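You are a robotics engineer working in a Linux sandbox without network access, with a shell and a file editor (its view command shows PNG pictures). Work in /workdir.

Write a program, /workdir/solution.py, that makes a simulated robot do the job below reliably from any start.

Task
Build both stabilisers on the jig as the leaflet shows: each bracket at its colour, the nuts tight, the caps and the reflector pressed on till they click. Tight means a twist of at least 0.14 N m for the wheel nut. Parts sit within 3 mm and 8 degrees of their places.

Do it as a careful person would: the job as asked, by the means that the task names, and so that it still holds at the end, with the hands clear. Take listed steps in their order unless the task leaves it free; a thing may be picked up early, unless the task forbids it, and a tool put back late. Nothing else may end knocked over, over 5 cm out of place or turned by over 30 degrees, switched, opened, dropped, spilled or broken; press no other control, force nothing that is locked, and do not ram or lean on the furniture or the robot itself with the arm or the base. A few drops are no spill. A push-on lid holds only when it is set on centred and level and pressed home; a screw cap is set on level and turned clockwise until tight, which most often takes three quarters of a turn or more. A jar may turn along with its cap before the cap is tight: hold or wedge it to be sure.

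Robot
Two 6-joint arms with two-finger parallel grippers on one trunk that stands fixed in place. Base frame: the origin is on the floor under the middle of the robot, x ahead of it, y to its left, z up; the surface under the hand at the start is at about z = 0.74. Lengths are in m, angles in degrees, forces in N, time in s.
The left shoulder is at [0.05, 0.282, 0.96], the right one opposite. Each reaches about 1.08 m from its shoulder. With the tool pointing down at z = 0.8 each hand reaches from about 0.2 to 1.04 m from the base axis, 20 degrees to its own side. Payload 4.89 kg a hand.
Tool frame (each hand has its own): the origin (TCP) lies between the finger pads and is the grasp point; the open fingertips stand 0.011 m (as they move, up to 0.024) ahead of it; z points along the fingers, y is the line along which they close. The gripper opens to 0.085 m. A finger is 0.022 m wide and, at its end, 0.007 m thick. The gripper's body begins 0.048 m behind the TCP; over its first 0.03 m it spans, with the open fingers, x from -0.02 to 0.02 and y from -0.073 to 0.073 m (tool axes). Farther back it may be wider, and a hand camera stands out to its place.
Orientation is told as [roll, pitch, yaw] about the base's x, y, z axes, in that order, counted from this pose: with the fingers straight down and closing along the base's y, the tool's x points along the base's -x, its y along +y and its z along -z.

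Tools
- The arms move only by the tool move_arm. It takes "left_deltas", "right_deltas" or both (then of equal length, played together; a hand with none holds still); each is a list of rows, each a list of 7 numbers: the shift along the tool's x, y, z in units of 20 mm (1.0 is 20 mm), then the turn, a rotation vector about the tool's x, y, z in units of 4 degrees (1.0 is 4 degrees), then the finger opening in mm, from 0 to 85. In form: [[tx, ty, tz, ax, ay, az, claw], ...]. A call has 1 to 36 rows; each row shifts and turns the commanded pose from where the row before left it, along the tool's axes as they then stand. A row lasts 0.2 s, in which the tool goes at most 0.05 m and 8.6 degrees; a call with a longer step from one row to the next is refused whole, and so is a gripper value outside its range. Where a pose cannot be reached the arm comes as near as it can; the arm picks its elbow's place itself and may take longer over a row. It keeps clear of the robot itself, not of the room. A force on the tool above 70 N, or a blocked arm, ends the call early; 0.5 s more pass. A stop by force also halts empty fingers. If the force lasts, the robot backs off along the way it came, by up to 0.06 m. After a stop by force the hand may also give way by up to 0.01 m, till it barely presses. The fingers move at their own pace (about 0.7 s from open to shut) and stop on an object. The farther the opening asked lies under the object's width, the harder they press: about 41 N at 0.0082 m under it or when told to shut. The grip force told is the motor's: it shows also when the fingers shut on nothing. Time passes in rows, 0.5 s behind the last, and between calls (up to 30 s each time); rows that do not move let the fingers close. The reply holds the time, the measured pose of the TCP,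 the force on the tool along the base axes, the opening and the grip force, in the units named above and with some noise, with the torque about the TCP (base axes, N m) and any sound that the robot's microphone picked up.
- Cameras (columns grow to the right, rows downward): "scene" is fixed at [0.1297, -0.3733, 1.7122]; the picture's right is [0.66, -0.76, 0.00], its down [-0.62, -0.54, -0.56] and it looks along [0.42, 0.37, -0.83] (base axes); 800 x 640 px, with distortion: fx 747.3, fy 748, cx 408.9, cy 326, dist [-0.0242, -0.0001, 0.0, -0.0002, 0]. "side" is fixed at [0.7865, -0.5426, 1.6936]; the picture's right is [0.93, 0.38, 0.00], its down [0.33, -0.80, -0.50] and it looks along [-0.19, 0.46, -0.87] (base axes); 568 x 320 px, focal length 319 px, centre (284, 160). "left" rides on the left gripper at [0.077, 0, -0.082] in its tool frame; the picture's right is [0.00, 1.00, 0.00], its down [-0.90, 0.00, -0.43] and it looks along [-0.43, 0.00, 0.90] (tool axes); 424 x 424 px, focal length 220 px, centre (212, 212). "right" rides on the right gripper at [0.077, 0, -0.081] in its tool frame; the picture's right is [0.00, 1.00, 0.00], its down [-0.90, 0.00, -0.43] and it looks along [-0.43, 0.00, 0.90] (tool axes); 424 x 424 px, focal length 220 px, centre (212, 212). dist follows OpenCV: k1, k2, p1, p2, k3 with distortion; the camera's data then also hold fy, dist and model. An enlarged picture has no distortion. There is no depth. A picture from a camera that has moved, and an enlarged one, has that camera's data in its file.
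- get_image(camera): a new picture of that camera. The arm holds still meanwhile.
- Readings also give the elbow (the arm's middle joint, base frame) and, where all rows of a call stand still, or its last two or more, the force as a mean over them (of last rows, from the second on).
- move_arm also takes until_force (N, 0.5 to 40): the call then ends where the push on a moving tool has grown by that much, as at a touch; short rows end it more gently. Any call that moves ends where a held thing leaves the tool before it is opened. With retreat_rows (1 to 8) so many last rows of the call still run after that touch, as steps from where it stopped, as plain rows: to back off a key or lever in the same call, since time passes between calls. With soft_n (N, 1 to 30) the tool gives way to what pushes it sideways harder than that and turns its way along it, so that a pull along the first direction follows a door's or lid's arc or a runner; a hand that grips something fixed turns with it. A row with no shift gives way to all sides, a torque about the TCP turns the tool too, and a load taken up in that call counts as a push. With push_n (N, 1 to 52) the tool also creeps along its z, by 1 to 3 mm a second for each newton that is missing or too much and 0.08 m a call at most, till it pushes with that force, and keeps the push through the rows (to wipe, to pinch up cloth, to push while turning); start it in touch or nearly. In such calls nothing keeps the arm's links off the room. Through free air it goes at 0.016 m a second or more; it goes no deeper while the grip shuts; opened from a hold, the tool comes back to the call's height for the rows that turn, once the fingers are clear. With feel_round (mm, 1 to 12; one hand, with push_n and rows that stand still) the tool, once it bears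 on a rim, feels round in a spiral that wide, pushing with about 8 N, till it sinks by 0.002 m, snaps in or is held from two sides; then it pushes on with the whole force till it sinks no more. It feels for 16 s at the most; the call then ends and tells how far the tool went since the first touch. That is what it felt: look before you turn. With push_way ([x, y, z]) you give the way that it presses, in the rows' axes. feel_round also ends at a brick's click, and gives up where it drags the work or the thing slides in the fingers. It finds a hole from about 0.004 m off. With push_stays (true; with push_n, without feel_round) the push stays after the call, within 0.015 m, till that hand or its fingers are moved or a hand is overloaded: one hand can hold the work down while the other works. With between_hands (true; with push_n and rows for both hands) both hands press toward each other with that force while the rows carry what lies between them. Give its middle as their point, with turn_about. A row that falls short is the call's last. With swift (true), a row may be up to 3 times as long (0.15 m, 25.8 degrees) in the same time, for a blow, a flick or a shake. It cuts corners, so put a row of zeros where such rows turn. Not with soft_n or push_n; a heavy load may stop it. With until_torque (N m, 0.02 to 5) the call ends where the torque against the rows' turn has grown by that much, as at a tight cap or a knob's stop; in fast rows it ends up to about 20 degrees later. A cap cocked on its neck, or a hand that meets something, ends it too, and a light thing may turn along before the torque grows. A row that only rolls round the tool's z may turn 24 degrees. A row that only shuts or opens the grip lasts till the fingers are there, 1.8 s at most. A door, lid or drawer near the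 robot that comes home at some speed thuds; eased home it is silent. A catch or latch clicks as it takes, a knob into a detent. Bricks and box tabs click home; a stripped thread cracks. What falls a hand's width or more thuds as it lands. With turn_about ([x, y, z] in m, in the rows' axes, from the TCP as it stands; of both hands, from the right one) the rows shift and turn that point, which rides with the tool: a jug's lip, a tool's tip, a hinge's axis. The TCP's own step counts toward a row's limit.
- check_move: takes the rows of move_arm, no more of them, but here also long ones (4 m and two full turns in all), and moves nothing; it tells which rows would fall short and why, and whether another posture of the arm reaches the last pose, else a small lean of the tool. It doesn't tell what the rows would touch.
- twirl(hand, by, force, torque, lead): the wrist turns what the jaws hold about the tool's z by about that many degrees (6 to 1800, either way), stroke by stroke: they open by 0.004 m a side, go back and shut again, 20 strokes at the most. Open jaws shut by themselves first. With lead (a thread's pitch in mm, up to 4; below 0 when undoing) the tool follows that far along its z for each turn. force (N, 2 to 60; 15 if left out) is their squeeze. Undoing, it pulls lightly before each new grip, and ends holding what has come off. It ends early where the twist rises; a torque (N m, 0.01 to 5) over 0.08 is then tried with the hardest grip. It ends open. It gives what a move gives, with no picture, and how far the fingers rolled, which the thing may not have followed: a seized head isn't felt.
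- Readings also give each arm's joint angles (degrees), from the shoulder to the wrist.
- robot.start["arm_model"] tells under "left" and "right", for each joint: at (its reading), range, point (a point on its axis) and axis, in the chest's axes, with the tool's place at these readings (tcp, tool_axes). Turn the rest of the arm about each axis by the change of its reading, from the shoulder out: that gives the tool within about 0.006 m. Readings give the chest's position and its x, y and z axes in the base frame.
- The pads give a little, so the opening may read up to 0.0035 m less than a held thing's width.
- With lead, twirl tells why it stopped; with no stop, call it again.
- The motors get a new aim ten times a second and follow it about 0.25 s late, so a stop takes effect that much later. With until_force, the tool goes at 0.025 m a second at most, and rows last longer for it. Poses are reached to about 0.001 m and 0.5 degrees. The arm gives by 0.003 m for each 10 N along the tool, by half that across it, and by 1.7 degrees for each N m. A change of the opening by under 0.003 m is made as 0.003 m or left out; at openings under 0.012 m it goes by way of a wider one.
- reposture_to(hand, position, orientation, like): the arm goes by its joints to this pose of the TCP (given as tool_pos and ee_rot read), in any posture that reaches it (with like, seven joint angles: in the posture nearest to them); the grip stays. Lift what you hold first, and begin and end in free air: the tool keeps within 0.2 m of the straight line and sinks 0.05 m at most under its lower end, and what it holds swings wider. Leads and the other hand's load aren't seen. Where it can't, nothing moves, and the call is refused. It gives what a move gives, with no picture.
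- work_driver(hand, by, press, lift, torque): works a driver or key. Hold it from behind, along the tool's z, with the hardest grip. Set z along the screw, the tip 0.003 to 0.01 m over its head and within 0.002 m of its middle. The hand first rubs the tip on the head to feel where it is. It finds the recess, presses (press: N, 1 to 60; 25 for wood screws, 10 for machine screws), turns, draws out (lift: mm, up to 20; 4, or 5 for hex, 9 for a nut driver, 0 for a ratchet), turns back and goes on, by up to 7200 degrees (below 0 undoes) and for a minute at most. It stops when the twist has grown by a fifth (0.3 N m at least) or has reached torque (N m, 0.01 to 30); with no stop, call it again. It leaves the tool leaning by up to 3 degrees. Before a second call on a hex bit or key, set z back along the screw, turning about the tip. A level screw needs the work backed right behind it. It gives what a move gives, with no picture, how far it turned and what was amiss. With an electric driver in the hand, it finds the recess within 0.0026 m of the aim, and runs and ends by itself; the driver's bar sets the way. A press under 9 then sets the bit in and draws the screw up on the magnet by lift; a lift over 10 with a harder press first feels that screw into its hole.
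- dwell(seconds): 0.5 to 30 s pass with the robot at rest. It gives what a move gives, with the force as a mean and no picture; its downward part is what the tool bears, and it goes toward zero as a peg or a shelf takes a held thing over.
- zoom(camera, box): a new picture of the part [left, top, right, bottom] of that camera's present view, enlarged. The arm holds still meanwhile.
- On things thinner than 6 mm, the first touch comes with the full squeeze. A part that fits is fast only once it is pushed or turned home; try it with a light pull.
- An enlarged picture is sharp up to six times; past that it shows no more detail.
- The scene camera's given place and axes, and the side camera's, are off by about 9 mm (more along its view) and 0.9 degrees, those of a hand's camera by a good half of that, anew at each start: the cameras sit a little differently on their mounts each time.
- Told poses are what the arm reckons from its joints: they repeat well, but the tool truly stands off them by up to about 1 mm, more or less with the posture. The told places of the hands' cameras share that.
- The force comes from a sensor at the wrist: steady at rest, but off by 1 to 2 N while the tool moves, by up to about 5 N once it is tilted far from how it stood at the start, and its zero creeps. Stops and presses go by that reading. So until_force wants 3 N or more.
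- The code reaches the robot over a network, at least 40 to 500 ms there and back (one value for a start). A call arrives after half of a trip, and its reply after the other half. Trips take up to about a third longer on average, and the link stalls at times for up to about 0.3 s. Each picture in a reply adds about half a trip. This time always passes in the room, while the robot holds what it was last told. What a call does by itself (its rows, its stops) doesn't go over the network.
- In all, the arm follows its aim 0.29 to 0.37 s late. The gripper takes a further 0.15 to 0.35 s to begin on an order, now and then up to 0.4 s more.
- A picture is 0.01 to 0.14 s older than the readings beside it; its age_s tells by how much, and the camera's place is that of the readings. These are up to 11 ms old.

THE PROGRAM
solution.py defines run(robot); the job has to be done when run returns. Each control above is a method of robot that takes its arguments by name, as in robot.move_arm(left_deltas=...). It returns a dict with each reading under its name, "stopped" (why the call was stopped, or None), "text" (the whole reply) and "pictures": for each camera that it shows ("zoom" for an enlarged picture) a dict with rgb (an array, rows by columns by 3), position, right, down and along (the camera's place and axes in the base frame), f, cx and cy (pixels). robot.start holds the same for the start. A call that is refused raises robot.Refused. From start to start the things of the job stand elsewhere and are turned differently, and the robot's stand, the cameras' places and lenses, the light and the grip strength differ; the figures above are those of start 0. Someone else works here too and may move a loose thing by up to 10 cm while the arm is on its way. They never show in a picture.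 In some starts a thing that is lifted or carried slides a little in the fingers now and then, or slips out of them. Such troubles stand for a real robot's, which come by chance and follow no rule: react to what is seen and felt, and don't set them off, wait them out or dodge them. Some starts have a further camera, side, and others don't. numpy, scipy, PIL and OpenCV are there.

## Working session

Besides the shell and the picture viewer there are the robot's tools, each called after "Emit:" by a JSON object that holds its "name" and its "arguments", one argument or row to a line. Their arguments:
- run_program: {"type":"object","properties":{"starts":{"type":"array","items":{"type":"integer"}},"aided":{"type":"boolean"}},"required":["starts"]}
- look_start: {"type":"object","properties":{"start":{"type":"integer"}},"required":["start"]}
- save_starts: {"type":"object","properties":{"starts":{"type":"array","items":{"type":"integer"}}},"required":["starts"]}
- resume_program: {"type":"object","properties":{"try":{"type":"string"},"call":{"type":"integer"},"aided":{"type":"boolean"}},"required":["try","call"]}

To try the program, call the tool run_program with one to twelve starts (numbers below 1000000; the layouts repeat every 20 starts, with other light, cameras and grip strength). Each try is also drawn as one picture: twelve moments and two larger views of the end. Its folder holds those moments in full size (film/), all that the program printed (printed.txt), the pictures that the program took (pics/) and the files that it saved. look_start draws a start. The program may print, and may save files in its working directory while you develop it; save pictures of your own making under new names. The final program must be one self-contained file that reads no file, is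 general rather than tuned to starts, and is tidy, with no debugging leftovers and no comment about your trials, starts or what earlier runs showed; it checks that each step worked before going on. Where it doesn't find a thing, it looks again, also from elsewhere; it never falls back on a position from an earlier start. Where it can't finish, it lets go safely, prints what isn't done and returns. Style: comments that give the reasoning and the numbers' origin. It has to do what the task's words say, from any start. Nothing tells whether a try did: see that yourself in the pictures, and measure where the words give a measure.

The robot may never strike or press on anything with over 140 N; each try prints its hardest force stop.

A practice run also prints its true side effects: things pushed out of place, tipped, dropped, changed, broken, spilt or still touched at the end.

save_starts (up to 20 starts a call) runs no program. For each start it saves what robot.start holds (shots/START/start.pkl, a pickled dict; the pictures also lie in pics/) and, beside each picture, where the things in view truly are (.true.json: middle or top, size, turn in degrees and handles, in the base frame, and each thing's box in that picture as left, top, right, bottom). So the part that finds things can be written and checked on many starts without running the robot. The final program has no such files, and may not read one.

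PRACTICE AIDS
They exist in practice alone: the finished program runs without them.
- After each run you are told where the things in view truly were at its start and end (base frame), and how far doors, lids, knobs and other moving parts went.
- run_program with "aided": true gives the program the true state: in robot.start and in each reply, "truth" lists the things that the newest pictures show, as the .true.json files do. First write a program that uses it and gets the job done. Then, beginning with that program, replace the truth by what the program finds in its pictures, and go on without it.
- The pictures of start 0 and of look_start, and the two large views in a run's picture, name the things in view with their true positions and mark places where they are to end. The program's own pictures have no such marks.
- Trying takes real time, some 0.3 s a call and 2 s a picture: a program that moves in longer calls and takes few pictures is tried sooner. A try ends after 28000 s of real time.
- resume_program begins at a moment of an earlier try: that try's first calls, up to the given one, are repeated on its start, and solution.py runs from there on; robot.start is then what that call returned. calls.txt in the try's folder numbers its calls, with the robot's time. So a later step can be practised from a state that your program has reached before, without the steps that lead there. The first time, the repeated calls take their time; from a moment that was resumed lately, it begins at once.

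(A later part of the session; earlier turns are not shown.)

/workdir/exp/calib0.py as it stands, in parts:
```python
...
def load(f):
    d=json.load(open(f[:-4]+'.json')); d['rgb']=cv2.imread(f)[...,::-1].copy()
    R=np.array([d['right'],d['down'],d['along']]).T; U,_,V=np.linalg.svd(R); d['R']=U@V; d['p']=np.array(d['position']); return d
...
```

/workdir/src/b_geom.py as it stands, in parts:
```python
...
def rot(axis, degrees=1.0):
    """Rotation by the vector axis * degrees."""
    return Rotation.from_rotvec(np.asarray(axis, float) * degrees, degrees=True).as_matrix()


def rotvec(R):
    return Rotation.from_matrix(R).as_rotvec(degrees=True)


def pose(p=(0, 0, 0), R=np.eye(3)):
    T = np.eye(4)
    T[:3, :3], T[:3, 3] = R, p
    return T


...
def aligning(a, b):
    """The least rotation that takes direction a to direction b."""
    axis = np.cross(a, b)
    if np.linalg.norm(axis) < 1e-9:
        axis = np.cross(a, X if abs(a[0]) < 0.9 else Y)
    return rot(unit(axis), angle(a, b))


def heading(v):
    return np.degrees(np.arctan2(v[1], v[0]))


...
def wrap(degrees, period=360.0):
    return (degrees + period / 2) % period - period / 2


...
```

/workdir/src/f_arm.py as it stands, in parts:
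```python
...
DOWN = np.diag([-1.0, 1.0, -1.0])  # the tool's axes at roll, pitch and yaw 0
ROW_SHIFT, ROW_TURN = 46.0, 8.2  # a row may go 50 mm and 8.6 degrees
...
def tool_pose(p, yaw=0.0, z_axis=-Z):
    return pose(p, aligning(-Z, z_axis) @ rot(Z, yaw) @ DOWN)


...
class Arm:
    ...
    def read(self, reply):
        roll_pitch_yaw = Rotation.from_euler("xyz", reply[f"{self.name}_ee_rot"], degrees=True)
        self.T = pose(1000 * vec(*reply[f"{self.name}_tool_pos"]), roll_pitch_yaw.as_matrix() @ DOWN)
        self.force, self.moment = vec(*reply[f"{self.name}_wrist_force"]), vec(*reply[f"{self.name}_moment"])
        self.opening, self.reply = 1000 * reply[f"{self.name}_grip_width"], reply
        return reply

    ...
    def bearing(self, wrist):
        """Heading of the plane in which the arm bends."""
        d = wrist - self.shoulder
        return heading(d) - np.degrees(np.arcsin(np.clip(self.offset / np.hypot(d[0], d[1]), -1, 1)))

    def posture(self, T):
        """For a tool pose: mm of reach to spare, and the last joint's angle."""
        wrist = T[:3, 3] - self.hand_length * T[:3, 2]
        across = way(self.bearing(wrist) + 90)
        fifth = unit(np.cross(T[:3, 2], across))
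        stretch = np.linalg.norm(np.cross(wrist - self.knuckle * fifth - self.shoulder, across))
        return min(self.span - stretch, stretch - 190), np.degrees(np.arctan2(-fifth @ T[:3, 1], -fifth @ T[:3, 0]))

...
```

```bash
cd /workdir; cat src/a_head.py src/b_geom.py src/c_shapes.py
```

```text
"""Build both stabilisers on the jig, in the order of the leaflet.

Every thing on the bench has a model of a few boxes and tubes.  The same model serves to measure
its pose (its edges are fitted to enlarged hand-camera pictures), to tell what it hides, and to keep
the gripper clear of it.  Each step looks, grips, measures the part in the fingers, sets it on by
feel, and looks again to check.  Lengths are in mm, angles in degrees, poses are 4 x 4 matrices in
the base frame.
"""
import itertools

import cv2
import numpy as np
from scipy.optimize import least_squares
from scipy.spatial.transform import Rotation


# ------------------------------------------------------------------------------------ geometry

X, Y, Z = np.eye(3)


def vec(*values):
    return np.array(values, float)


def unit(v):
    return v / np.maximum(np.linalg.norm(v, axis=-1, keepdims=True), 1e-12)


def rot(axis, degrees=1.0):
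    """Rotation by the vector axis * degrees."""
    return Rotation.from_rotvec(np.asarray(axis, float) * degrees, degrees=True).as_matrix()


def rotvec(R):
    return Rotation.from_matrix(R).as_rotvec(degrees=True)


def pose(p=(0, 0, 0), R=np.eye(3)):
    T = np.eye(4)
    T[:3, :3], T[:3, 3] = R, p
    return T


def flat_pose(x, y, z, yaw=0.0):
    return pose((x, y, z), rot(Z, yaw))


def inv(T):
    return pose(-T[:3, :3].T @ T[:3, 3], T[:3, :3].T)


def apply(T, points):
    return np.asarray(points, float) @ T[:3, :3].T + T[:3, 3]


def shifted(T, by):
    return pose(T[:3, 3] + by, T[:3, :3])


def turned(T, R, about):
    """T turned by R (base axes) about a point."""
    return pose(about + R @ (T[:3, 3] - about), R @ T[:3, :3])


def angle(a, b):
    return np.degrees(np.arccos(np.clip(unit(a) @ unit(b), -1, 1)))


def aligning(a, b):
    """The least rotation that takes direction a to direction b."""
    axis = np.cross(a, b)
    if np.linalg.norm(axis) < 1e-9:
        axis = np.cross(a, X if abs(a[0]) < 0.9 else Y)
    return rot(unit(axis), angle(a, b))


def heading(v):
    return np.degrees(np.arctan2(v[1], v[0]))


def way(degrees):
    return vec(np.cos(np.radians(degrees)), np.sin(np.radians(degrees)), 0)


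def wrap(degrees, period=360.0):
    return (degrees + period / 2) % period - period / 2


def apart(a, b):
    """Distance seen from above."""
    return np.linalg.norm(np.asarray(a)[..., :2] - np.asarray(b)[..., :2], axis=-1)


def slab(origin, ray, low, high):
    """Ray parameters between which one coordinate lies in low..high."""
    ray = np.where(np.abs(ray) < 1e-9, 1e-9, ray)
    a, b = (low - origin) / ray, (high - origin) / ray
    return np.minimum(a, b), np.maximum(a, b)


SKIN = 0.25  # solids are thinned by this much as screens, so that they don't hide their own edges


class Box:
    def __init__(self, x, y, z, frame=np.eye(4)):
        low, high = np.sort(np.array([x, y, z], float), axis=1).T
        self.frame, self.half = frame @ pose((low + high) / 2), (high - low) / 2
        self.back = inv(self.frame)

    def distance(self, points):
        d = np.abs(apply(self.back, points)) - self.half
        return np.linalg.norm(np.maximum(d, 0), axis=-1) + np.minimum(d.max(axis=-1), 0)

    def hides(self, points, eye, skin):
        p = apply(self.back, points)
        near, far = slab(p, apply(self.back, eye) - p, skin - self.half, self.half - skin)
        return np.maximum(near.max(axis=1), 0) < np.minimum(far.min(axis=1), 1)

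    def corners(self):
        return apply(self.frame, np.array(list(itertools.product((-1, 1), repeat=3))) * self.half)

    def wires(self):
        c = self.corners()
        return [line(c[i], c[i | bit]) for bit in (1, 2, 4) for i in range(8) if not i & bit]

    def skin_points(self, step):
        axes = [np.linspace(-h, h, int(np.ceil(2 * h / step)) + 1) for h in self.half]
        grid = np.stack(np.meshgrid(*axes), axis=-1).reshape(-1, 3)
        return apply(self.frame, grid[(np.abs(grid) > self.half - 1e-6).any(axis=1)])


class Tube:
    """A hollow or (bore 0) solid cylinder along z; sizes are radii."""

    def __init__(self, bore, radius, z0, z1, at=(0, 0)):
        self.bore, self.radius, self.z0, self.z1, self.at = bore, radius, z0, z1, vec(*at, 0)

    def distance(self, points):
        p = points - self.at
        r = np.hypot(p[..., 0], p[..., 1])
        dr = np.maximum(r - self.radius, self.bore - r) if self.bore else r - self.radius
        dz = np.maximum(p[..., 2] - self.z1, self.z0 - p[..., 2])
        return np.hypot(np.maximum(dr, 0), np.maximum(dz, 0)) + np.minimum(np.maximum(dr, dz), 0)

    def hides(self, points, eye, skin):
        p, ray = points - self.at, eye - points
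        a, b = (ray[:, :2] ** 2).sum(axis=1) + 1e-9, (p[:, :2] * ray[:, :2]).sum(axis=1)

        def within(radius):
            root = np.sqrt(np.maximum(b * b - a * ((p[:, :2] ** 2).sum(axis=1) - radius ** 2), 0))
            return (-b - root) / a, (-b + root) / a

        (t0, t1), (s0, s1) = within(self.radius - skin), slab(p[:, 2], ray[:, 2], self.z0 + skin, self.z1 - skin)
        t0, t1 = np.maximum(np.maximum(t0, s0), 0), np.minimum(np.minimum(t1, s1), 1)
        if not self.bore:
            return t0 < t1
        h0, h1 = within(self.bore + skin)
        return (t0 < t1) & ((t0 < h0) | (t1 > h1))

    def corners(self):
        r = self.radius
        return self.at + np.array(list(itertools.product((-r, r), (-r, r), (self.z0, self.z1))))

    def skin_points(self, step):
        heights = np.linspace(self.z0, self.z1, int(np.ceil((self.z1 - self.z0) / step)) + 1)
        count = max(8, int(2 * np.pi * self.radius / step))
        return np.vstack([circle(self.radius, z, self.at[:2], count)[:, :3] for z in heights])


def line(a, b, step=2.0):
    """Samples of an edge: rows of point and tangent."""
    a, b = np.asarray(a, float), np.asarray(b, float)
    count = max(2, round(np.linalg.norm(b - a) / step))
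    points = a + np.outer((np.arange(count) + 0.5) / count, b - a)
    return np.hstack([points, np.tile(unit(b - a), (count, 1))])


def outline(corners, step=2.0):
    return np.vstack([line(a, b, step) for a, b in zip(corners, np.roll(corners, -1, axis=0))])


def rectangle(x, y, z, step=2.0):
    return outline([(x[0], y[0], z), (x[1], y[0], z), (x[1], y[1], z), (x[0], y[1], z)], step)


def circle(radius, z, at=(0, 0), count=40, arc=(0, 360)):
    t = np.radians(arc[0] + (np.arange(count) + 0.5) / count * (arc[1] - arc[0]))
    c, s = np.cos(t), np.sin(t)
    return np.column_stack([at[0] + radius * c, at[1] + radius * s, z + 0 * t, -s, c, 0 * t])


class Shape:
    """Solids, sharp edges, and barrels (radius, z0, z1) whose outline depends on the viewpoint."""

    def __init__(self, solids, edges=(), barrels=()):
        self.solids, self.barrels = solids, barrels
        self.edges = np.vstack([np.zeros((0, 6)), *edges])
        corners = np.vstack([s.corners() for s in solids])
        self.middle = (corners.min(axis=0) + corners.max(axis=0)) / 2
        self.extent = np.ptp(corners, axis=0)
        self.radius = np.linalg.norm(self.extent) / 2

    def edges_from(self, eye):
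        edges, reach = [self.edges], np.hypot(eye[0], eye[1])
        for radius, z0, z1 in self.barrels:
            if reach > radius:
                for side in (-1, 1):
                    foot = radius * way(heading(eye) + side * np.degrees(np.arccos(radius / reach)))
                    edges.append(line(foot + z0 * Z, foot + z1 * Z, 1.5))
        return np.vstack(edges)


class Body:
    """A shape at a pose."""

    def __init__(self, kind, T, shape=None):
        self.kind, self.T, self.shape = kind, T, shape or SHAPES[kind]
        self.score = 0.0

    @property
    def middle(self):
        return apply(self.T, self.shape.middle)

    @property
    def axis(self):
        return self.T[:3, 2]

    def at(self, T):
        return Body(self.kind, T, self.shape)

    def distance(self, points):
        local = apply(inv(self.T), points)
        return np.min([s.distance(local) for s in self.shape.solids], axis=0)

    def hides(self, points, eye, skin=SKIN):
        rays, to_middle = unit(points - eye), self.middle - eye
        hidden = np.linalg.norm(np.cross(rays, to_middle), axis=1) < self.shape.radius + abs(skin)
        if hidden.any():
            back = inv(self.T)
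            local, local_eye = apply(back, points[hidden]), apply(back, eye)
            hidden[hidden] = np.any([s.hides(local, local_eye, skin) for s in self.shape.solids], axis=0)
        return hidden


# ------------------------------------------------------------------------------------ the things on the bench
# All sizes were measured in enlarged pictures from several sides.  A part's z axis points up when it
# is mounted, and its origin lies on that axis in its lowest face unless said otherwise.

TABLE = 740.0
BOLT_LENGTH, BOLT_HEAD, SHANK = 70.0, 6.4, 5.0
STATION_Y = 75.0  # the two pockets lie this far to either side of the jig's origin
BLOCK_TOP, POCKET_FLOOR = 55.0, 48.4  # over the table
PLATE, STEP_DOWN = 4.0, 40.0  # thickness of a bracket, and how much lower its foot lies
REFLECTOR_X = -110.0  # the small hole in the red bracket's foot


def hexagon(flats, z):
    return outline([flats / np.sqrt(3) * way(a) + z * Z for a in range(0, 360, 60)], 1.5)


def ring_shape(bore, radius, height):
    edges = [circle(r, z) for r in (bore, radius) for z in (0, height)]
    return Shape([Tube(bore, radius, 0, height)], edges, [(radius, 0.5, height - 0.5)] if height > 5 else [])


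def hex_solids(flats, z0, z1):
    """Three crossed boxes make a hexagonal prism with its corners on the x axis."""
    side = flats / np.sqrt(3) / 2
    return [Box((-side, side), (-flats / 2, flats / 2), (z0, z1), flat_pose(0, 0, 0, a)) for a in (0, 60, 120)]


def bolt_shape():
    tip = BOLT_LENGTH - 1.4  # the chamfer begins here
    return Shape([*hex_solids(17, 0, BOLT_HEAD), Tube(0, 4.9, 0, tip), Tube(0, 3.6, 0, BOLT_LENGTH)],
                 [hexagon(17, BOLT_HEAD), circle(4.85, tip)], [(4.85, BOLT_HEAD + 1, tip - 1)])


def nut_shape():
    corners = [17 / np.sqrt(3) * way(a) for a in range(0, 360, 60)]
    walls = [Box((-4.9, 4.9), (5.4, 8.5), (0, 10), flat_pose(0, 0, 0, a)) for a in range(0, 360, 60)]
    return Shape([Tube(5.4, 8.5, 0, 10), *walls],
                 [hexagon(17, 0), hexagon(17, 10), circle(5.5, 0, count=30), circle(5.5, 10, count=30),
                  *(line(c, c + 10 * Z) for c in corners)])


def wheel_shape():
    solids = [Tube(7.8, 16, 0, 30), Tube(7.8, 20, 0, 22), Tube(20, 46, 8, 14), Tube(45.7, 57, 0, 21), Tube(50, 62.3, 4, 16.6)]
    return Shape(solids, [circle(7.8, 30), circle(16, 30, count=60), circle(51, 21, count=120),
                          circle(45.7, 21, count=60), circle(62.2, 16.6, count=90)], [(16, 23, 29)])


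def cap_shape():
    return Shape([Tube(16, 19.5, 0, 21), Tube(0, 18, 20, 24.5), Tube(0, 10, 24, 27)],
                 [circle(18.05, 24.5, count=60), circle(19.45, 0, count=60)], [(19.5, 1, 21)])


def reflector_shape():
    """Origin under the disc, where the stem begins."""
    return Shape([Tube(0, 17, 0, 4), Tube(0, 15.3, 4, 7.5), Tube(0, 3.8, -8, 0)],
                 [circle(17, 0, count=50), circle(17, 4, count=50), circle(15.3, 4, count=50), circle(15.3, 7.5, count=50)])


SLOPE = pose((-90.6, 0, PLATE - STEP_DOWN), rot(Y, -45))  # on the bracket's upper face, x up the slope


def bracket_shape(small_hole):
    """Origin under the bolt hole; the foot lies towards -x."""
    top, foot, length = PLATE, PLATE - STEP_DOWN, STEP_DOWN * np.sqrt(2)
    solids = [Box((-50.6, 16), (-13, 13), (0, top)), Box((-158, -90.6), (-13, 13), (foot - PLATE, foot)),
              Box((0, length), (-13, 13), (-PLATE, 0), SLOPE)]
    side = [(16, top), (-50.6, top), (-90.6, foot), (-158, foot)]
    edges = [outline([(x, 13, z) for x, z in side] + [(x, -13, z) for x, z in side[::-1]], 3), circle(5.55, top, count=30),
             circle(5, foot, (-147, 0), 12, (90, 270)), circle(5, foot, (-136.2, 0), 12, (-90, 90))]
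    edges += [line(apply(SLOPE, (x, -13, 0)), apply(SLOPE, (x, 13, 0)), 1.5) for x in (10.2, 46.8)]  # the band
    edges += [circle(4, foot, (REFLECTOR_X, 0), 20)] if small_hole else []
    return Shape(solids, edges)


def stand_shape():
    """The wooden rest of a bracket; origin on the table under the bolt hole of a bracket that lies on it."""
    block = Box((-41, -7), (-9, 9), (8, 48))
    return Shape([Box((-162, -2), (-20, 20), (0, 8)), block], [rectangle((-162, -2), (-20, 20), 8, 3), *block.wires()])


def jig_shape():
    """Origin on the table midway between the pockets, x away from the rails."""
    solids, edges = [Box((-165, 28), (-119, 119), (0, 8))], [rectangle((-165, 28), (-119, 119), 8, 6)]
    for side in (1, -1):
        y, top = side * STATION_Y, BLOCK_TOP
        width = (y - 21, y + 21)
        solids += [Box((-40, 22), width, (8, POCKET_FLOOR)), Box((-40, -10.6), width, (8, top)), Box((10.6, 22), width, (8, top))]
        edges += [rectangle((-40, 22), width, top), rectangle((-40, 22), width, 8), rectangle((-150, -110), (19 * side, 49 * side), 8)]
        edges += [line((x, y - 8.8, top), (x, y + 8.8, top), 1) for x in (-10.6, 10.6)]
        for s in (1, -1):
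            solids += [Box((-10.6, 10.6), (y + 8.8 * s, y + 21 * s), (8, top - 1.5)),
                       Box((-10.6, 10.6), (y + 10.3 * s, y + 21 * s), (8, top)),
                       Box((-40, -20), (y + 13.5 * s, y + 21 * s), (top, top + 4)),
                       Box((-40, -20), (y + 15.6 * s, y + 21 * s), (top, top + 6))]
            edges += [rectangle((-40, -20), (y + 15.6 * s, y + 21 * s), top + 6), line((-10, y + 10.3 * s, top), (10, y + 10.3 * s, top))]
            edges += [line((x, y + 21 * s, 8), (x, y + 21 * s, top)) for x in (-40, 22)]
        for x in (-151, -95.5):  # the rails under the bracket's foot
            solids.append(Box((x - 4, x + 4), (y - 18.5, y + 18.5), (8, 15)))
            edges.append(rectangle((x - 4, x + 4), (y - 18.5, y + 18.5), 13))
        solids += [Tube(0, 6, 8, 12, (x, 109 * side)) for x in (-153, 16)]  # screw heads
    return Shape(solids, edges)


# What a parts board holds, and where: x runs outwards along it, y (mirrored on the right) towards the robot.
KIT_PLACES = [("bolt", 0, 0, 10), ("washer", 100, 0, 18), ("washer", 0, 52, 18), ("nut", 50, 52, 18)]
SOCKET = vec(150, -52, 16)  # on the right board: it holds the reflector upright by its stem


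def kit_shape(side):
    """Origin on the table under the bolt."""
    x, y = (-23, 174), (-25 * side, 77 * side)
    solids = [Box(x, y, (0, 10)), Tube(10.5, 14.5, 10, 16), Tube(0, 4, 10, 16, (50, 0)), Tube(0, 4, 10, 16, (150, 0))]
    for _, px, py, _ in KIT_PLACES[1:]:
        solids += [Tube(0, 7.5, 10, 18, (px, py * side)), Tube(0, 4, 18, 24, (px, py * side))]
    if side < 0:
        solids.append(Tube(4.2, 8.5, 10, SOCKET[2], SOCKET[:2]))
    return Shape(solids, [rectangle(x, y, 10, 3), circle(14.5, 16), circle(10.5, 16)])


SHAPES = {
    "bolt": bolt_shape(), "nut": nut_shape(), "wheel": wheel_shape(), "cap": cap_shape(), "reflector": reflector_shape(),
    "washer": ring_shape(5.9, 14, 2), "spacer": ring_shape(6, 9.9, 12), "bush": ring_shape(5.4, 7.45, 31),
    "green bracket": bracket_shape(False), "red bracket": bracket_shape(True), "stand": stand_shape(),
    "jig": jig_shape(), "left board": kit_shape(1), "right board": kit_shape(-1),
}


# ------------------------------------------------------------------------------------ the gripper

PAD_HALF, PAD_LENGTH, PAD_THICK = 11.0, 37.5, 7.5


def fingertip(opening):
    """How far the fingertips stand ahead of the TCP: the links are 57.5 long, 37 out and 44 ahead when open."""
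    return 11 - 44 + np.sqrt(57.5 ** 2 - (37 - (85.4 - opening) / 2) ** 2)


def link(a, b, half_width, half_thick):
    """A box between two points (y, z) of the plane in which the fingers close."""
    a, b = vec(0, *a), vec(0, *b)
    return Box((-half_width, half_width), (-half_thick, half_thick), (-half_thick, np.linalg.norm(b - a) + half_thick),
               pose(a, aligning(Z, b - a)))


def gripper_shape(opening):
    tip, y = fingertip(opening), opening / 2
    solids = [Tube(0, 39, -300, -64), Box((30, 100), (-18, 18), (-125, -86))]
    for s in (1, -1):
        solids += [Box((-PAD_HALF, PAD_HALF), (s * y, s * (y + PAD_THICK)), (tip - PAD_LENGTH, tip)),
                   link((s * (y + 8), tip - 26), (s * (y + 9), tip - 44), 13.5, 6),
                   link((s * (y + 9), tip - 42), (s * (y + 25.5), tip - 51), 13.5, 6),
                   link((s * (y + 7.5), tip - 44.5), (s * 13.2, -77.5), 19.5, 6),
                   link((s * (y + 25.5), tip - 51), (s * 56, -92), 13.5, 6)]
    return Shape(solids)
```

```bash
cd /workdir; cat src/d_vision.py src/f_arm.py; cat build.py; cat exp/t1.py exp/v1.py exp/dev.py exp/mont.py
```

```text
# ------------------------------------------------------------------------------------ fitting models to pictures

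class View:
    """A picture with its camera pose (x right, y down, z along) and the gripper as it then stood."""

    def __init__(self, picture, correction=np.eye(4)):
        self.rgb, self.f, self.centre = picture["rgb"], picture["f"], vec(picture["cx"], picture["cy"])
        axes = np.column_stack([picture["right"], picture["down"], picture["along"]])
        self.told = pose(1000 * np.asarray(picture["position"]), Rotation.from_matrix(axes).as_matrix())
        self.T = self.told @ correction
        self.size = vec(*self.rgb.shape[1::-1])
        self.screens, self._slopes = [], {}

    @property
    def eye(self):
        return self.T[:3, 3]

    def project(self, points):
        """Pixel coordinates as array indices (the told centre counts from the picture's corner)."""
        p = (np.asarray(points) - self.eye) @ self.T[:3, :3]
        return self.f * p[..., :2] / np.maximum(p[..., 2:], 1.0) + self.centre - 0.5

    def rays(self, pixels):
        xy = (np.asarray(pixels, float) + 0.5 - self.centre) / self.f
        return unit(np.concatenate([xy, np.ones_like(xy[..., :1])], axis=-1) @ self.T[:3, :3].T)

    def at_height(self, pixels, z):
        rays = self.rays(pixels)
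        return self.eye + rays * (z - self.eye[2]) / np.minimum(rays[..., 2:], -1e-3)

    def scale(self, point):
        """Pixels per mm at a point."""
        return self.f / max((point - self.eye) @ self.T[:3, 2], 20.0)

    def shows(self, points, screens=(), border=4):
        pixels = self.project(points)
        seen = ((pixels > border) & (pixels < self.size - 1 - border)).all(axis=1)
        for body in (*self.screens, *screens):
            if seen.any():
                seen[seen] = ~body.hides(points[seen], self.eye, -0.5)
        return seen

    def sample(self, image, pixels):
        grid = np.asarray(pixels, np.float32).reshape(-1, 2)
        padded = np.vstack([grid, np.zeros((-len(grid) % 256 or 256, 2), np.float32)]).reshape(-1, 256, 2)
        values = cv2.remap(image, padded, None, cv2.INTER_LINEAR, borderMode=cv2.BORDER_REPLICATE)
        return values.reshape(-1, *image.shape[2:])[:len(grid)].reshape(*np.shape(pixels)[:-1], *image.shape[2:])

    def contrast(self, pixels, normals, blur):
        """Height of the colour step across the normals, in grey levels, less that along them."""
        if blur not in self._slopes:
            rgb = cv2.GaussianBlur(self.rgb.astype(np.float32), (0, 0), blur)
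            # Steps in hue count double: wood grain and shadows mostly change the brightness alone.
            mix = np.float32([[1 / 3, 1 / 3, 1 / 3], [0.8, -0.8, 0], [0.4, 0.4, -0.8]])
            image = cv2.transform(rgb, mix) * np.float32(2.5 * np.hypot(blur, 1.0))
            self._slopes[blur] = [cv2.Sobel(image, -1, dx, 1 - dx, scale=1 / 8) for dx in (1, 0)]
        gx, gy = (self.sample(g, pixels) for g in self._slopes[blur])
        nx, ny = normals[..., :1], normals[..., 1:]
        across, along = np.linalg.norm(gx * nx + gy * ny, axis=-1), np.linalg.norm(gx * ny - gy * nx, axis=-1)
        return np.maximum(across - along, 0)


def visible_edges(body, view, screens=()):
    """Edge samples (body frame) that the view should show."""
    edges = body.shape.edges_from(apply(inv(body.T), view.eye))
    points = apply(body.T, edges[:, :3])
    # An edge that points at the camera has no direction in the picture.
    keep = np.linalg.norm(np.cross(edges[:, 3:] @ body.T[:3, :3].T, unit(points - view.eye)), axis=1) > 0.2
    keep &= view.shows(points, screens) & ~body.hides(points, view.eye)
    return edges[keep]


def drawn(T, edges, view):
    """Base-frame points, pixels and picture normals of edge samples."""
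    points = apply(T, edges[:, :3])
    pixels = view.project(points)
    tangents = unit(view.project(points + 0.1 * edges[:, 3:] @ T[:3, :3].T) - pixels)
    return points, pixels, tangents[:, ::-1] * (1, -1)


STEP_CONTRAST = 14.0  # grey levels; wood grain stays under it, the outline of a part is mostly several times that


def nearest_steps(view, pixels, normals, reach):
    """For each sample, the offset (pixels) of the best colour step within reach and a weight from 0 to 1."""
    blur = 1.0 if reach < 7 else 2.0 if reach < 20 else 4.0
    offsets = np.arange(-np.ceil(reach / blur * 1.5) - 1, np.ceil(reach / blur * 1.5) + 2) * blur / 1.5
    c = view.contrast(pixels[:, None] + offsets[:, None] * normals[:, None], normals[:, None], blur)
    left, mid, right = c[:, :-2], c[:, 1:-1], c[:, 2:]
    weight = np.where((mid > left) & (mid >= right), mid ** 2 / (mid ** 2 + STEP_CONTRAST ** 2), 0)
    rank = weight * mid ** 0.25 * np.exp(-(offsets[1:-1] / reach) ** 2)
    best = np.arange(len(c)), rank.argmax(axis=1)
    fine = 0.5 * (left - right)[best] / np.minimum((left - 2 * mid + right)[best], -1e-6)
    return offsets[1:-1][best[1]] + np.clip(fine, -1, 1) * blur / 1.5, weight[best]


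def agreement(body, views, screens=()):
    """Share of the body's visible edges that the pictures bear out, to 0.3 mm or a pixel or so."""
    hits = []
    for view in views:
        _, pixels, normals = drawn(body.T, visible_edges(body, view, screens), view)
        if len(pixels):
            slack = max(1.2, 0.3 * view.scale(body.middle))
            offset, weight = nearest_steps(view, pixels, normals, 1.5 * slack)
            hits.append(weight * np.exp(-0.5 * (offset / slack) ** 2))
    hits = np.concatenate(hits) if hits else ()
    return float(np.mean(hits)) if len(hits) > 15 else 0.0


def refine(body, views, spread, screens=(), reach=3.0, axes=np.eye(3), prior=None):
    """The body moved so that its edges lie on the colour steps within `reach` mm.

    spread: how far it may be off the prior pose, as three shifts and three turns along `axes`."""
    T, prior = body.T, body.T if prior is None else prior
    spread, middle = np.maximum(np.asarray(spread, float), 1e-3), body.shape.middle
    for span in [r for r in reach * 0.55 ** np.arange(6) if r > 0.7] + [0.6]:
        seen = [(view, visible_edges(body.at(T), view, screens)) for view in views]
        for _ in range(2):
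            centre, rows, gaps, weights, slacks = apply(T, middle), [], [], [], []
            for view, edges in seen:
                if len(edges) < 4:
                    continue
                points, pixels, normals = drawn(T, edges, view)
                scale = view.scale(centre)
                span_px = max(span * scale, 2.0)
                offset, weight = nearest_steps(view, pixels, normals, span_px)
                slope = np.column_stack([((view.project(points + 0.1 * a) - pixels) * normals).sum(axis=1) * 10
                                         for a in np.eye(3)])
                rows.append(np.hstack([slope @ axes, np.radians(np.cross(points - centre, slope)) @ axes]))
                gaps.append(offset)
                # Errors of neighbouring samples go together, so each counts as good to 0.6 mm or 1.5 pixels only.
                weights.append(weight / max(0.6 * scale, 1.5) ** 2)
                slacks.append(np.full(len(offset), 0.3 * span_px))
            if not rows:
                break
            J, gap, weight, slack = np.vstack(rows), *map(np.concatenate, (gaps, weights, slacks))
            off = np.concatenate([(centre - apply(prior, middle)) @ axes, rotvec(T[:3, :3] @ prior[:3, :3].T) @ axes])
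            step = np.zeros(6)
            for robust in (3, 2, 1, 1, 1):
                w = weight / (1 + ((gap - J @ step) / (robust * slack)) ** 2) ** 2
                step = np.linalg.solve(J.T * w @ J + np.diag(spread ** -2), J.T * w @ gap - off / spread ** 2)
            T = shifted(turned(T, rot(axes @ step[3:]), centre), axes @ step[:3])
    fitted = body.at(T)
    fitted.score = agreement(fitted, views, screens)
    return fitted


# ------------------------------------------------------------------------------------ an arm and its camera

DOWN = np.diag([-1.0, 1.0, -1.0])  # the tool's axes at roll, pitch and yaw 0
ROW_SHIFT, ROW_TURN = 46.0, 8.2  # a row may go 50 mm and 8.6 degrees
MAX_ROWS = 36


def tool_pose(p, yaw=0.0, z_axis=-Z):
    return pose(p, aligning(-Z, z_axis) @ rot(Z, yaw) @ DOWN)


def blend(A, B, share):
    return pose(A[:3, 3] + share * (B[:3, 3] - A[:3, 3]), A[:3, :3] @ rot(rotvec(A[:3, :3].T @ B[:3, :3]), share))


class Arm:
    def __init__(self, robot, name):
        self.robot, self.name, self.side = robot, name, 1 if name == "left" else -1
        self.read(robot.start)
        self.aim, self.aim_readings, self.claw = self.T, 4, round(min(self.opening, 85.0))
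        self.correction = np.eye(4)
        first = View(robot.start["pictures"][name])
        self.mount, self.f, self.centre, self.size = inv(self.T) @ first.told, first.f, first.centre, first.size
        # Link lengths of this six-joint arm, from the joint axes that the robot tells.
        model, chest = robot.start["arm_model"][name], 1000 * vec(*robot.start["chest position"])
        points, axes = 1000 * np.array(model["point"]) + chest, np.array(model["axis"])
        tcp = 1000 * vec(*model["tcp"]) + chest
        self.shoulder, self.roll_limit = points[0], model["range"][6][1]
        self.hand_length = np.linalg.norm(np.cross(points[5] - tcp, axes[5]))
        wrist = tcp - self.hand_length * self.T[:3, 2]
        self.offset = (wrist - self.shoulder) @ axes[1]
        self.knuckle = np.linalg.norm(np.cross(wrist - points[4], axes[4]))
        self.span = sum(np.linalg.norm(np.cross(points[j] - points[i], axes[1])) for i, j in ((1, 3), (3, 4)))

    def read(self, reply):
        roll_pitch_yaw = Rotation.from_euler("xyz", reply[f"{self.name}_ee_rot"], degrees=True)
        self.T = pose(1000 * vec(*reply[f"{self.name}_tool_pos"]), roll_pitch_yaw.as_matrix() @ DOWN)
        self.force, self.moment = vec(*reply[f"{self.name}_wrist_force"]), vec(*reply[f"{self.name}_moment"])
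        self.opening, self.reply = 1000 * reply[f"{self.name}_grip_width"], reply
        return reply

    # Kinematics

    def bearing(self, wrist):
        """Heading of the plane in which the arm bends."""
        d = wrist - self.shoulder
        return heading(d) - np.degrees(np.arcsin(np.clip(self.offset / np.hypot(d[0], d[1]), -1, 1)))

    def posture(self, T):
        """For a tool pose: mm of reach to spare, and the last joint's angle."""
        wrist = T[:3, 3] - self.hand_length * T[:3, 2]
        across = way(self.bearing(wrist) + 90)
        fifth = unit(np.cross(T[:3, 2], across))
        stretch = np.linalg.norm(np.cross(wrist - self.knuckle * fifth - self.shoulder, across))
        return min(self.span - stretch, stretch - 190), np.degrees(np.arctan2(-fifth @ T[:3, 1], -fifth @ T[:3, 0]))

    def reaches(self, T, spare=3.0):
        left, roll = self.posture(T)
        return left > spare and abs(roll) < self.roll_limit - 5

    def between(self, A, B):
        """Poses one row apart from A to B.  The hand turns the way that the last joint allows."""
        leans, yaws = [], []
        for T in (A, B):
            lean = aligning(-Z, T[:3, 2])
            expected = self.bearing(T[:3, 3] - self.hand_length * T[:3, 2]) - self.posture(T)[1]
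            leans.append(rotvec(lean))
            yaws.append(expected + wrap(heading(lean.T @ T[:3, 1]) - 90 - expected))
        turn = np.hypot(yaws[1] - yaws[0], 1.1 * np.linalg.norm(leans[1] - leans[0]))
        turn += abs(yaws[1] - yaws[0]) * min(np.linalg.norm(leans, axis=1).max() / 200, 0.3)
        count = int(np.ceil(max(np.linalg.norm(B[:3, 3] - A[:3, 3]) / ROW_SHIFT, turn / ROW_TURN, 1)))
        return [pose(A[:3, 3] + s * (B[:3, 3] - A[:3, 3]),
                     rot(leans[0] + s * (leans[1] - leans[0])) @ rot(Z, yaws[0] + s * (yaws[1] - yaws[0])) @ DOWN)
                for s in np.arange(1, count + 1) / count]

    # Motion

    def play(self, poses, claw=None, **options):
        """Run through poses, one row each.  Returns why the arm was stopped, or None."""
        self.claw = self.claw if claw is None else float(np.clip(claw, 0, 85))
        for first in range(0, len(poses), MAX_ROWS):
            rows = []
            for T in poses[first:first + MAX_ROWS]:
                step, self.aim = inv(self.aim) @ T, T
                rows.append([*map(float, step[:3, 3] / 20), *map(float, rotvec(step[:3, :3]) / 4), self.claw])
            self.read(self.robot.move_arm(**{f"{self.name}_deltas": rows}, **options))
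            # Rows count from the commanded pose, which is not told.  After a stop or a creep it is
            # taken from the reading; as joints stick by some 0.5 mm, later readings are averaged in.
            if self.reply["stopped"] or "push_n" in options or np.linalg.norm(self.aim[:3, 3] - self.T[:3, 3]) > 12:
                self.aim, self.aim_readings = self.T, 0
            elif not options and self.aim_readings < 6 and np.linalg.norm(self.force) < 5:
                self.aim_readings += 1
                self.aim = blend(self.aim, self.T, 1 / self.aim_readings)
            if self.reply["stopped"]:
                break
        return self.reply["stopped"]

    def move(self, *stops, claw=None, **options):
        poses = [self.aim]
        for T in stops:
            poses += self.between(poses[-1], T)
        return self.play(poses[1:], claw, **options)

    def grip(self, claw):
        self.play([self.aim], claw)

    # Pictures

    def camera(self, T=None):
        return (self.T if T is None else T) @ self.mount @ self.correction

    def zoom(self, box):
        view = View(self.robot.zoom(camera=self.name, box=[float(b) for b in box])["pictures"]["zoom"], self.correction)
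        view.screens = [Body("gripper", self.T, gripper_shape(self.opening))]
        return view

    def picture(self, points=None, margin=0.0):
        """A picture of everything in view, or enlarged (six times at most) to show points with a margin in mm."""
        if points is None:
            return self.zoom([0, 0, *self.size])
        p = apply(inv(self.camera()), np.atleast_2d(points))
        pixels = self.f * p[:, :2] / np.maximum(p[:, 2:], 20) + self.centre
        half = np.ptp(pixels, axis=0).max() / 2 + self.f * margin / max(p[:, 2].mean(), 20)
        half = np.clip(half, self.size.min() / 12, self.size.min() / 2)
        middle = np.clip((pixels.min(axis=0) + pixels.max(axis=0)) / 2, half, self.size - half)
        return self.zoom(np.clip([*(middle - half), *(middle + half)], 0, np.tile(self.size, 2)))

    def calibrate(self, views):
        """Find how the camera sits off its told place: rays to the same bit of texture must meet."""
        sift, features, pairs = cv2.SIFT_create(1200, contrastThreshold=0.012), [], []
        for view in views:
            keys, descriptors = sift.detectAndCompute(cv2.cvtColor(view.rgb, cv2.COLOR_RGB2GRAY), None)
            features.append((np.array([k.pt for k in keys]) - 0.25, descriptors))  # SIFT's doubling shifts by 1/4 pixel
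        for (a, (pa, da)), (b, (pb, db)) in itertools.combinations(zip(views, features), 2):
            if min(len(pa), len(pb)) < 10 or np.linalg.norm(a.eye - b.eye) < 20:
                continue
            matches = [m for m, other in cv2.BFMatcher().knnMatch(da, db, k=2) if m.distance < 0.75 * other.distance]
            ua, ub = pa[[m.queryIdx for m in matches]], pb[[m.trainIdx for m in matches]]
            # Only texture near the table's height: that leaves out the fingers and wrong matches.
            near = apart(a.at_height(ua, TABLE + 5), b.at_height(ub, TABLE + 5)) < 22
            pairs.append((a, a.rays(ua[near]) @ a.T[:3, :3], b, b.rays(ub[near]) @ b.T[:3, :3]))

        def misses(x):
            correction, out = pose(x[:3], rot(x[3:])), []
            for a, ra, b, rb in pairs:
                A, B = a.told @ correction, b.told @ correction
                out.append(np.cross(ra @ A[:3, :3].T, rb @ B[:3, :3].T) @ unit(B[:3, 3] - A[:3, 3]) * a.f)
            return np.concatenate([*out, x / vec(20, 20, 20, 2, 2, 2)])

        rough = least_squares(misses, np.zeros(6), loss="cauchy", f_scale=2.0)
        fit = least_squares(misses, rough.x, loss="cauchy", f_scale=0.3)
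        self.correction = pose(fit.x[:3], rot(fit.x[3:]))
        return int((np.abs(fit.fun) < 0.5).sum())

#!/usr/bin/env python3
"""build.py [extra files...]: concatenates src/*.py (+ extras) into solution.py"""
import glob,sys
text=''.join(open(f).read() for f in sorted(glob.glob('/workdir/src/*.py')))
for f in sys.argv[1:]: text+='\n\n'+open(f).read()
compile(text,'solution.py','exec')
open('/workdir/solution.py','w').write(text.rstrip('\n')+'\n')
print(len(text.split('\n')),'lines')
import pickle,time
LOG=open('log.txt','w')
def log(*a): print(*a,file=LOG,flush=True)
def run(robot):
    L,R=Arm(robot,'left'),Arm(robot,'right')
    L.correction=pose((-0.635,-0.355,-4.272),rot((0.334,-0.437,-0.360))); R.correction=pose((-2.355,-2.015,-4.925),rot((0.293,0.053,-0.195)))
    log(L.hand_length,L.offset,L.knuckle,L.span,R.offset)
    out=[]
    def st(a,n=''): log(n,a.name,a.T[:3,3].round(1),a.posture(a.T),a.reply[a.name+'_joint angles'],'F',a.force,'w',a.opening,a.reply['stopped'],[l for l in a.reply['text'].split('\n') if not l.startswith(('left','right','chest'))])
    zt=unit(vec(0,-.34,-.94)); P=vec(540,60,900)
    def viewer(a,P,s,dist=330):
        T=tool_pose((0,0,0),90*s,vec(0,s*np.sin(np.radians(45)),-np.cos(np.radians(45))))
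        ray=vec(0,s*.94,-.34); return shifted(T,P-ray*dist-a.camera(T)[:3,3])
    R.move(shifted(viewer(R,P+vec(0,20,50),1),vec(0,0,40))); R.move(viewer(R,P+vec(0,20,50),1)); st(R)
    for yaw in (90,0):
        L.move(tool_pose(P,yaw,zt)); st(L)
        for w in ((85,40,15) if yaw==90 else (40,)):
            L.grip(w); L.grip(w); st(L)
            out.append((R.picture(apply(L.T,[(0,0,25),(0,0,-150)]),15),L.T,L.opening))
    L.move(tool_pose((450,300,1000)),claw=85)
    # reflector
    n=rot((23.2,-4,0))@Z; c=vec(543.4,-336.6,752)-4*n
    R.move(tool_pose((540,-300,950)))
    yaw=heading(n)+180
    G=tool_pose(c,yaw,-n); G=shifted(G,n*(fingertip(34)-3))
    R.move(shifted(G,60*n),claw=50); R.move(G,until_force=5); st(R,'down'); R.grip(0); R.grip(0); st(R,'grip')
    R.move(shifted(G,100*Z)); out.append((R.picture(apply(R.T,[(0,0,20)]),30),R.T,R.opening)); st(R)
    P=vec(540,-120,900)
    R.move(tool_pose(P,0,unit(vec(0,.34,-.94)))); R.move(tool_pose(P,90,unit(vec(0,.34,-.94)))); st(R)
    L.move(shifted(viewer(L,P,-1,280),40*Z)); L.move(viewer(L,P,-1,280)); st(L)
    out.append((L.picture(apply(R.T,[(0,0,20)]),10),R.T,R.opening))
    R.move(tool_pose(P,90,unit(vec(0,.7,-.7)))); out.append((L.picture(apply(R.T,[(0,0,20)]),10),R.T,R.opening))
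    pickle.dump([(vars(v)|{'screens':[]},T,w) for v,T,w in out],open('out.pkl','wb'))
from dev import *
import pickle
d=sorted(glob.glob('/workdir/runs/*'))[-1]
out=pickle.load(open(d+'/out.pkl','rb')); ims=[]
for dv,T,w in out:
    v=View.__new__(View); v.__dict__.update(dv)
    im=cv2.convertScaleAbs(((v.rgb[...,::-1]/255.)**.6*255).astype(np.float32))
    for s in gripper_shape(w).solids:
        px=v.project(apply(T,s.skin_points(8))); cv2.polylines(im,[cv2.convexHull(px.astype(np.int32))],True,(0,255,0),1)
    ims.append(im)
mont(ims,'/workdir/tmp/v.png',4)
import sys,glob,json,os
sys.path.insert(0,'/workdir/exp')
for _f in sorted(glob.glob('/workdir/src/*.py')): exec(compile(open(_f).read(),_f,'exec'))
from mont import mont
np.set_printoptions(precision=2,suppress=True,linewidth=200)
def loadpic(f):
    d=json.load(open(f[:-4]+'.json')); d['rgb']=cv2.imread(f)[...,::-1].copy(); return d
def overlay(view,bodies,screens=(),k=2,col=(0,255,0)):
    im=cv2.resize(view.rgb[...,::-1],None,fx=k,fy=k,interpolation=cv2.INTER_CUBIC)
    for b in bodies:
        e=visible_edges(b,view,[s for s in screens if s is not b])
        if not len(e): continue
        _,px,n=drawn(b.T,e,view)
        for p in px: cv2.circle(im,tuple(int(v) for v in np.round(((p+.5)*k-.5)*16)),16,col,-1,cv2.LINE_AA,4)
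    return im
def fit_params(build,x0,views,reach=2.0,fixed=()):
    """build(dict)->Body with a constant number of edges"""
    names=[n for n in x0 if n not in fixed]; x={k:v+1.234e-4*(i+1) for i,(k,v) in enumerate(x0.items())}
    for span in (reach,reach,reach*.6,reach*.4,.7,.6,.5):
        b=build(x); C=[]
        for v in views:
            e=b.shape.edges_from(apply(inv(b.T),v.eye)); P=apply(b.T,e[:,:3])
            keep=v.shows(P)&~b.hides(P,v.eye)&(np.linalg.norm(np.cross(e[:,3:]@b.T[:3,:3].T,unit(P-v.eye)),axis=1)>.2)
            _,px,n=drawn(b.T,e[keep],v); sc=v.scale(b.middle)
            o,w=nearest_steps(v,px,n,max(2,span*sc)); C.append((v,keep,px+o[:,None]*n,n,w/sc))
        def res(y):
            bb=build({**x,**dict(zip(names,y))}); out=[]
            for v,keep,t,n,w in C:
                e=bb.shape.edges_from(apply(inv(bb.T),v.eye))[keep]
                out.append(((v.project(apply(bb.T,e[:,:3]))-t)*n).sum(1)*w)
            out.append((y-np.array([x0[n] for n in names]))*0.02)
            return np.concatenate(out)
        y=np.array([x[n] for n in names],float); r0=res(y); J=np.array([(res(y+1e-6*e)-r0)/1e-6 for e in np.eye(len(y))]).T; d=y*0
        for it in range(6):
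            w=1/(1+((r0+J@d)/(span*.3*(2 if it<2 else 1)))**2)**2; d=-np.linalg.solve(J.T*w@J+0.05*np.eye(len(y)),J.T*w@r0)
        x.update(zip(names,y+d))
    b=build(x); print({k:round(float(v),2) for k,v in x.items()},'agree',round(agreement(b,views),2))
    return b
def tri(obs):
    A=np.zeros((3,3)); B=np.zeros(3)
    for v,px in obs:
        d=v.rays(px); M=np.eye(3)-np.outer(d,d); A+=M; B+=M@v.eye
    return np.linalg.solve(A,B)
import sys,cv2,numpy as np,os
def mont(files,out,cols=4,size=None):
    ims=[]
    for f in files:
        im=cv2.imread(f) if isinstance(f,str) else f
        if size: im=cv2.resize(im,(size,size*im.shape[0]//im.shape[1]),interpolation=cv2.INTER_AREA)
        if isinstance(f,str): cv2.putText(im,os.path.basename(f)[:-4],(4,14),0,0.45,(0,255,255),1)
        ims.append(im)
    h=max(i.shape[0] for i in ims); w=max(i.shape[1] for i in ims)
    cols=min(cols,len(ims)); rows=-(-len(ims)//cols)
    M=np.zeros((rows*h,cols*w,3),np.uint8)
    for k,i in enumerate(ims): M[k//cols*h:k//cols*h+i.shape[0],k%cols*w:k%cols*w+i.shape[1]]=i
    cv2.imwrite(out,M)
if __name__=='__main__':
    a=sys.argv[1:]
    cols=4;size=None
    while a[0].startswith('-'):
        if a[0]=='-c': cols=int(a[1])
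        if a[0]=='-s': size=int(a[1])
        a=a[2:]
    mont(a,'/workdir/tmp/v.png',cols,size)
```

View /workdir/start0/pics/000_scene.png

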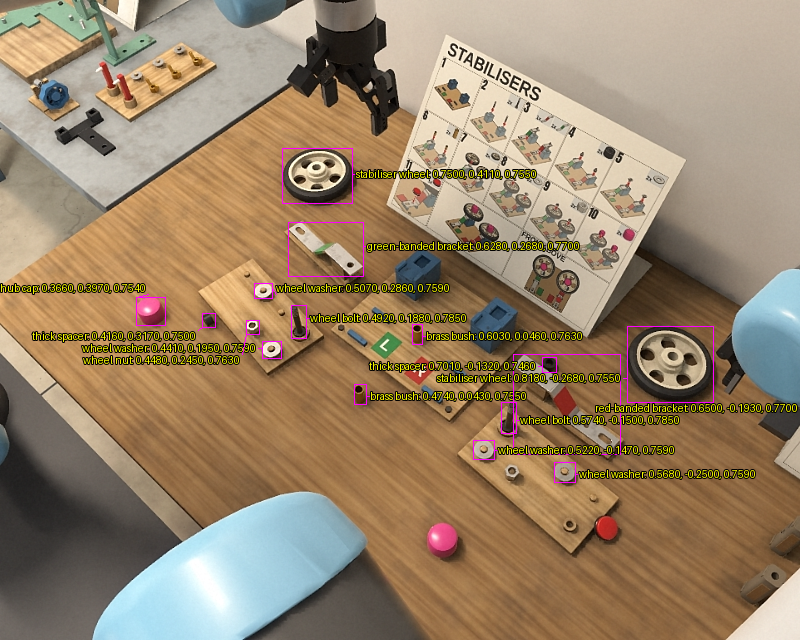

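```bash
cd /workdir; python3 - <<'E'
import sys; sys.path.insert(0,'exp')
from dev import *
import pickle
class Rb: pass
rb=Rb(); rb.start=pickle.load(open('shots/0/start.pkl','rb'))
for n in ('left','right'):
    a=Arm(rb,n); print(n,a.posture(a.T),a.bearing(a.T[:3,3]-a.hand_length*a.T[:3,2]),rb.start[n+'_joint angles'])
    for yaw in (0,30,90,170,-90): print(yaw,a.posture(tool_pose(a.T[:3,3],yaw)))
print(rb.start['arm_model']['left'])
E
cat runs/007_start0/log.txt; ls runs/007_start0
```

```text
left (np.float64(190.86462618581413), np.float64(3.996841701082963)) -3.9968417010829533 [4.0, 23.0, 0.0, 80.1, 103.0, 90.0, 4.0]
0 (np.float64(190.86462618581413), np.float64(3.996841701082963))
30 (np.float64(190.86462618581413), np.float64(33.996841701082964))
90 (np.float64(190.86462618581413), np.float64(93.99684170108296))
170 (np.float64(190.86462618581413), np.float64(173.99684170108296))
-90 (np.float64(190.86462618581413), np.float64(-86.00315829891703))
right (np.float64(254.4448757459104), np.float64(12.692492417950886)) -12.692492417950895 [-12.7, 6.1, 0.0, 93.1, 99.3, 90.0, -12.7]
0 (np.float64(254.4448757459104), np.float64(12.692492417950886))
30 (np.float64(254.4448757459104), np.float64(42.69249241795089))
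90 (np.float64(254.4448757459104), np.float64(102.69249241795087))
170 (np.float64(254.4448757459104), np.float64(-177.3075075820491))
-90 (np.float64(254.4448757459104), np.float64(-77.3075075820491))
{'at': [4.01, 22.98, 0.01, 80.05, 103.03, 89.97, 3.99], 'range': [[-170.0, 170.0], [-95.0, 112.0], [0.0, 0.0], [2.0, 164.0], [-66.0, 273.0], [-170.0, 170.0], [-175.0, 175.0]], 'point': [[0.06, 0.42, 0.0], [0.0504, 0.2823, 0.0], [0.0504, 0.2823, 0.0], [0.225, 0.4014, 0.3913], [0.606, 0.3747, 0.3028], [0.5971, 0.2481, 0.3028], [0.6969, 0.241, 0.2028]], 'axis': [[0.0, 0.0, -1.0], [0.0699, 0.9976, 0.0], [0.0, 0.0, 0.0], [0.0699, 0.9976, 0.0], [-0.0699, -0.9976, 0.0], [0.9976, -0.0699, -0.0001], [0.0002, 0.0004, 1.0]], 'slides': [False, False, False, False, False, False, False], 'tcp': [0.6968, 0.241, 0.0608], 'tool_axes': [[-1.0, 0.0002, 0.0002], [0.0002, 1.0, -0.0004], [-0.0002, -0.0004, -1.0]]}
242.00113549102596 -134.05808000000002 99.92771000645192 817.086924456099 134.03455
 right [ 536.7 -113.7 1059.8] (np.float64(273.7103167469683), np.float64(89.46983265916741)) [0.2, 2.2, 0.0, 111.0, 113.6, 45.2, -89.4] F [-1.   1.6  1.4] w 85.1 None ['clock: 4.8']
calls.txt
film
film.png
log.txt
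pics
printed.txt
solution.py
```

```bash
cd /workdir; python3 - <<'E'
s=open('src/f_arm.py').read()
old=s[s.index("        leans, yaws = [], []"):s.index("    # Motion")]
new='''        ends = []
        for T in (A, B):
            lean = aligning(-Z, T[:3, 2])
            expected = self.bearing(T[:3, 3] - self.hand_length * T[:3, 2]) + self.posture(T)[1]
            ends.append([*T[:3, 3], *rotvec(lean), expected + wrap(heading(lean.T @ T[:3, 1]) - 90 - expected)])
        count = max(1, int(np.ceil(np.linalg.norm(B[:3, 3] - A[:3, 3]) / ROW_SHIFT)))
        while True:
            poses = [pose(e[:3], rot(e[3:6]) @ rot(Z, e[6]) @ DOWN) for e in np.linspace(*ends, count + 1)]
            turn = max(np.linalg.norm(rotvec(a[:3, :3].T @ b[:3, :3])) for a, b in zip(poses, poses[1:]))
            if turn <= ROW_TURN:
                return poses[1:]
            count = max(count + 1, int(count * min(turn / ROW_TURN, 10)))

'''
open('src/f_arm.py','w').write(s.replace(old,new))
E
python3 build.py exp/t1.py
```

```text
738 lines
```

Emit:
{"name": "run_program", "arguments": {
  "starts": [0]
}}

```text
start 0: the program ran to its end; ended at 48 s after 31 calls; force stops 0; side effects: none; picture: runs/008_start0/film.png
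truly, at the start (base frame, m): wheel bolt middle [0.492, 0.188, 0.785], turned -99.0 degrees; green-banded bracket middle [0.628, 0.268, 0.77], turned 173.0 degrees; thick spacer middle [0.416, 0.317, 0.75], turned -104.0 degrees; wheel washer middle [0.507, 0.286, 0.759], turned -99.0 degrees; brass bush middle [0.474, 0.043, 0.755], turned -42.0 degrees; stabiliser wheel middle [0.75, 0.411, 0.755], turned 80.0 degrees; wheel washer middle [0.441, 0.195, 0.759], turned -99.0 degrees; wheel bolt middle [0.574, -0.15, 0.785], turned -93.0 degrees; red-banded bracket middle [0.65, -0.193, 0.77], turned -1.0 degrees; thick spacer middle [0.701, -0.132, 0.746], turned 102.0 degrees; wheel washer middle [0.568, -0.25, 0.759], turned -93.0 degrees; brass bush middle [0.603, 0.046, 0.763], turned 121.0 degrees; stabiliser wheel middle [0.818, -0.268, 0.755], turned 33.0 degrees; wheel washer middle [0.522, -0.147, 0.759], turned -93.0 degrees; wheel nut middle [0.448, 0.245, 0.763], turned -99.0 degrees; hub cap middle [0.366, 0.397, 0.754], turned -148.0 degrees
truly, at the end (base frame, m): wheel bolt middle [0.492, 0.188, 0.785], turned -99.0 degrees; green-banded bracket middle [0.628, 0.268, 0.77], turned 173.0 degrees; thick spacer middle [0.416, 0.317, 0.75], turned -104.0 degrees; wheel washer middle [0.507, 0.286, 0.759], turned -99.0 degrees; brass bush middle [0.474, 0.043, 0.755], turned -42.0 degrees; stabiliser wheel middle [0.75, 0.411, 0.755], turned 80.0 degrees; wheel washer middle [0.441, 0.195, 0.759], turned -99.0 degrees; wheel bolt middle [0.575, -0.149, 0.785], turned -92.0 degrees; red-banded bracket middle [0.65, -0.193, 0.77], turned -1.0 degrees; thick spacer middle [0.701, -0.132, 0.746], turned 102.0 degrees; wheel washer middle [0.571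, -0.249, 0.759], turned -92.0 degrees; brass bush middle [0.603, 0.046, 0.763], turned 121.0 degrees; stabiliser wheel middle [0.818, -0.268, 0.755], turned 33.0 degrees; wheel washer middle [0.523, -0.147, 0.759], turned -92.0 degrees; wheel nut middle [0.448, 0.245, 0.763], turned -99.0 degrees; hub cap middle [0.366, 0.397, 0.754], turned -148.0 degrees
```

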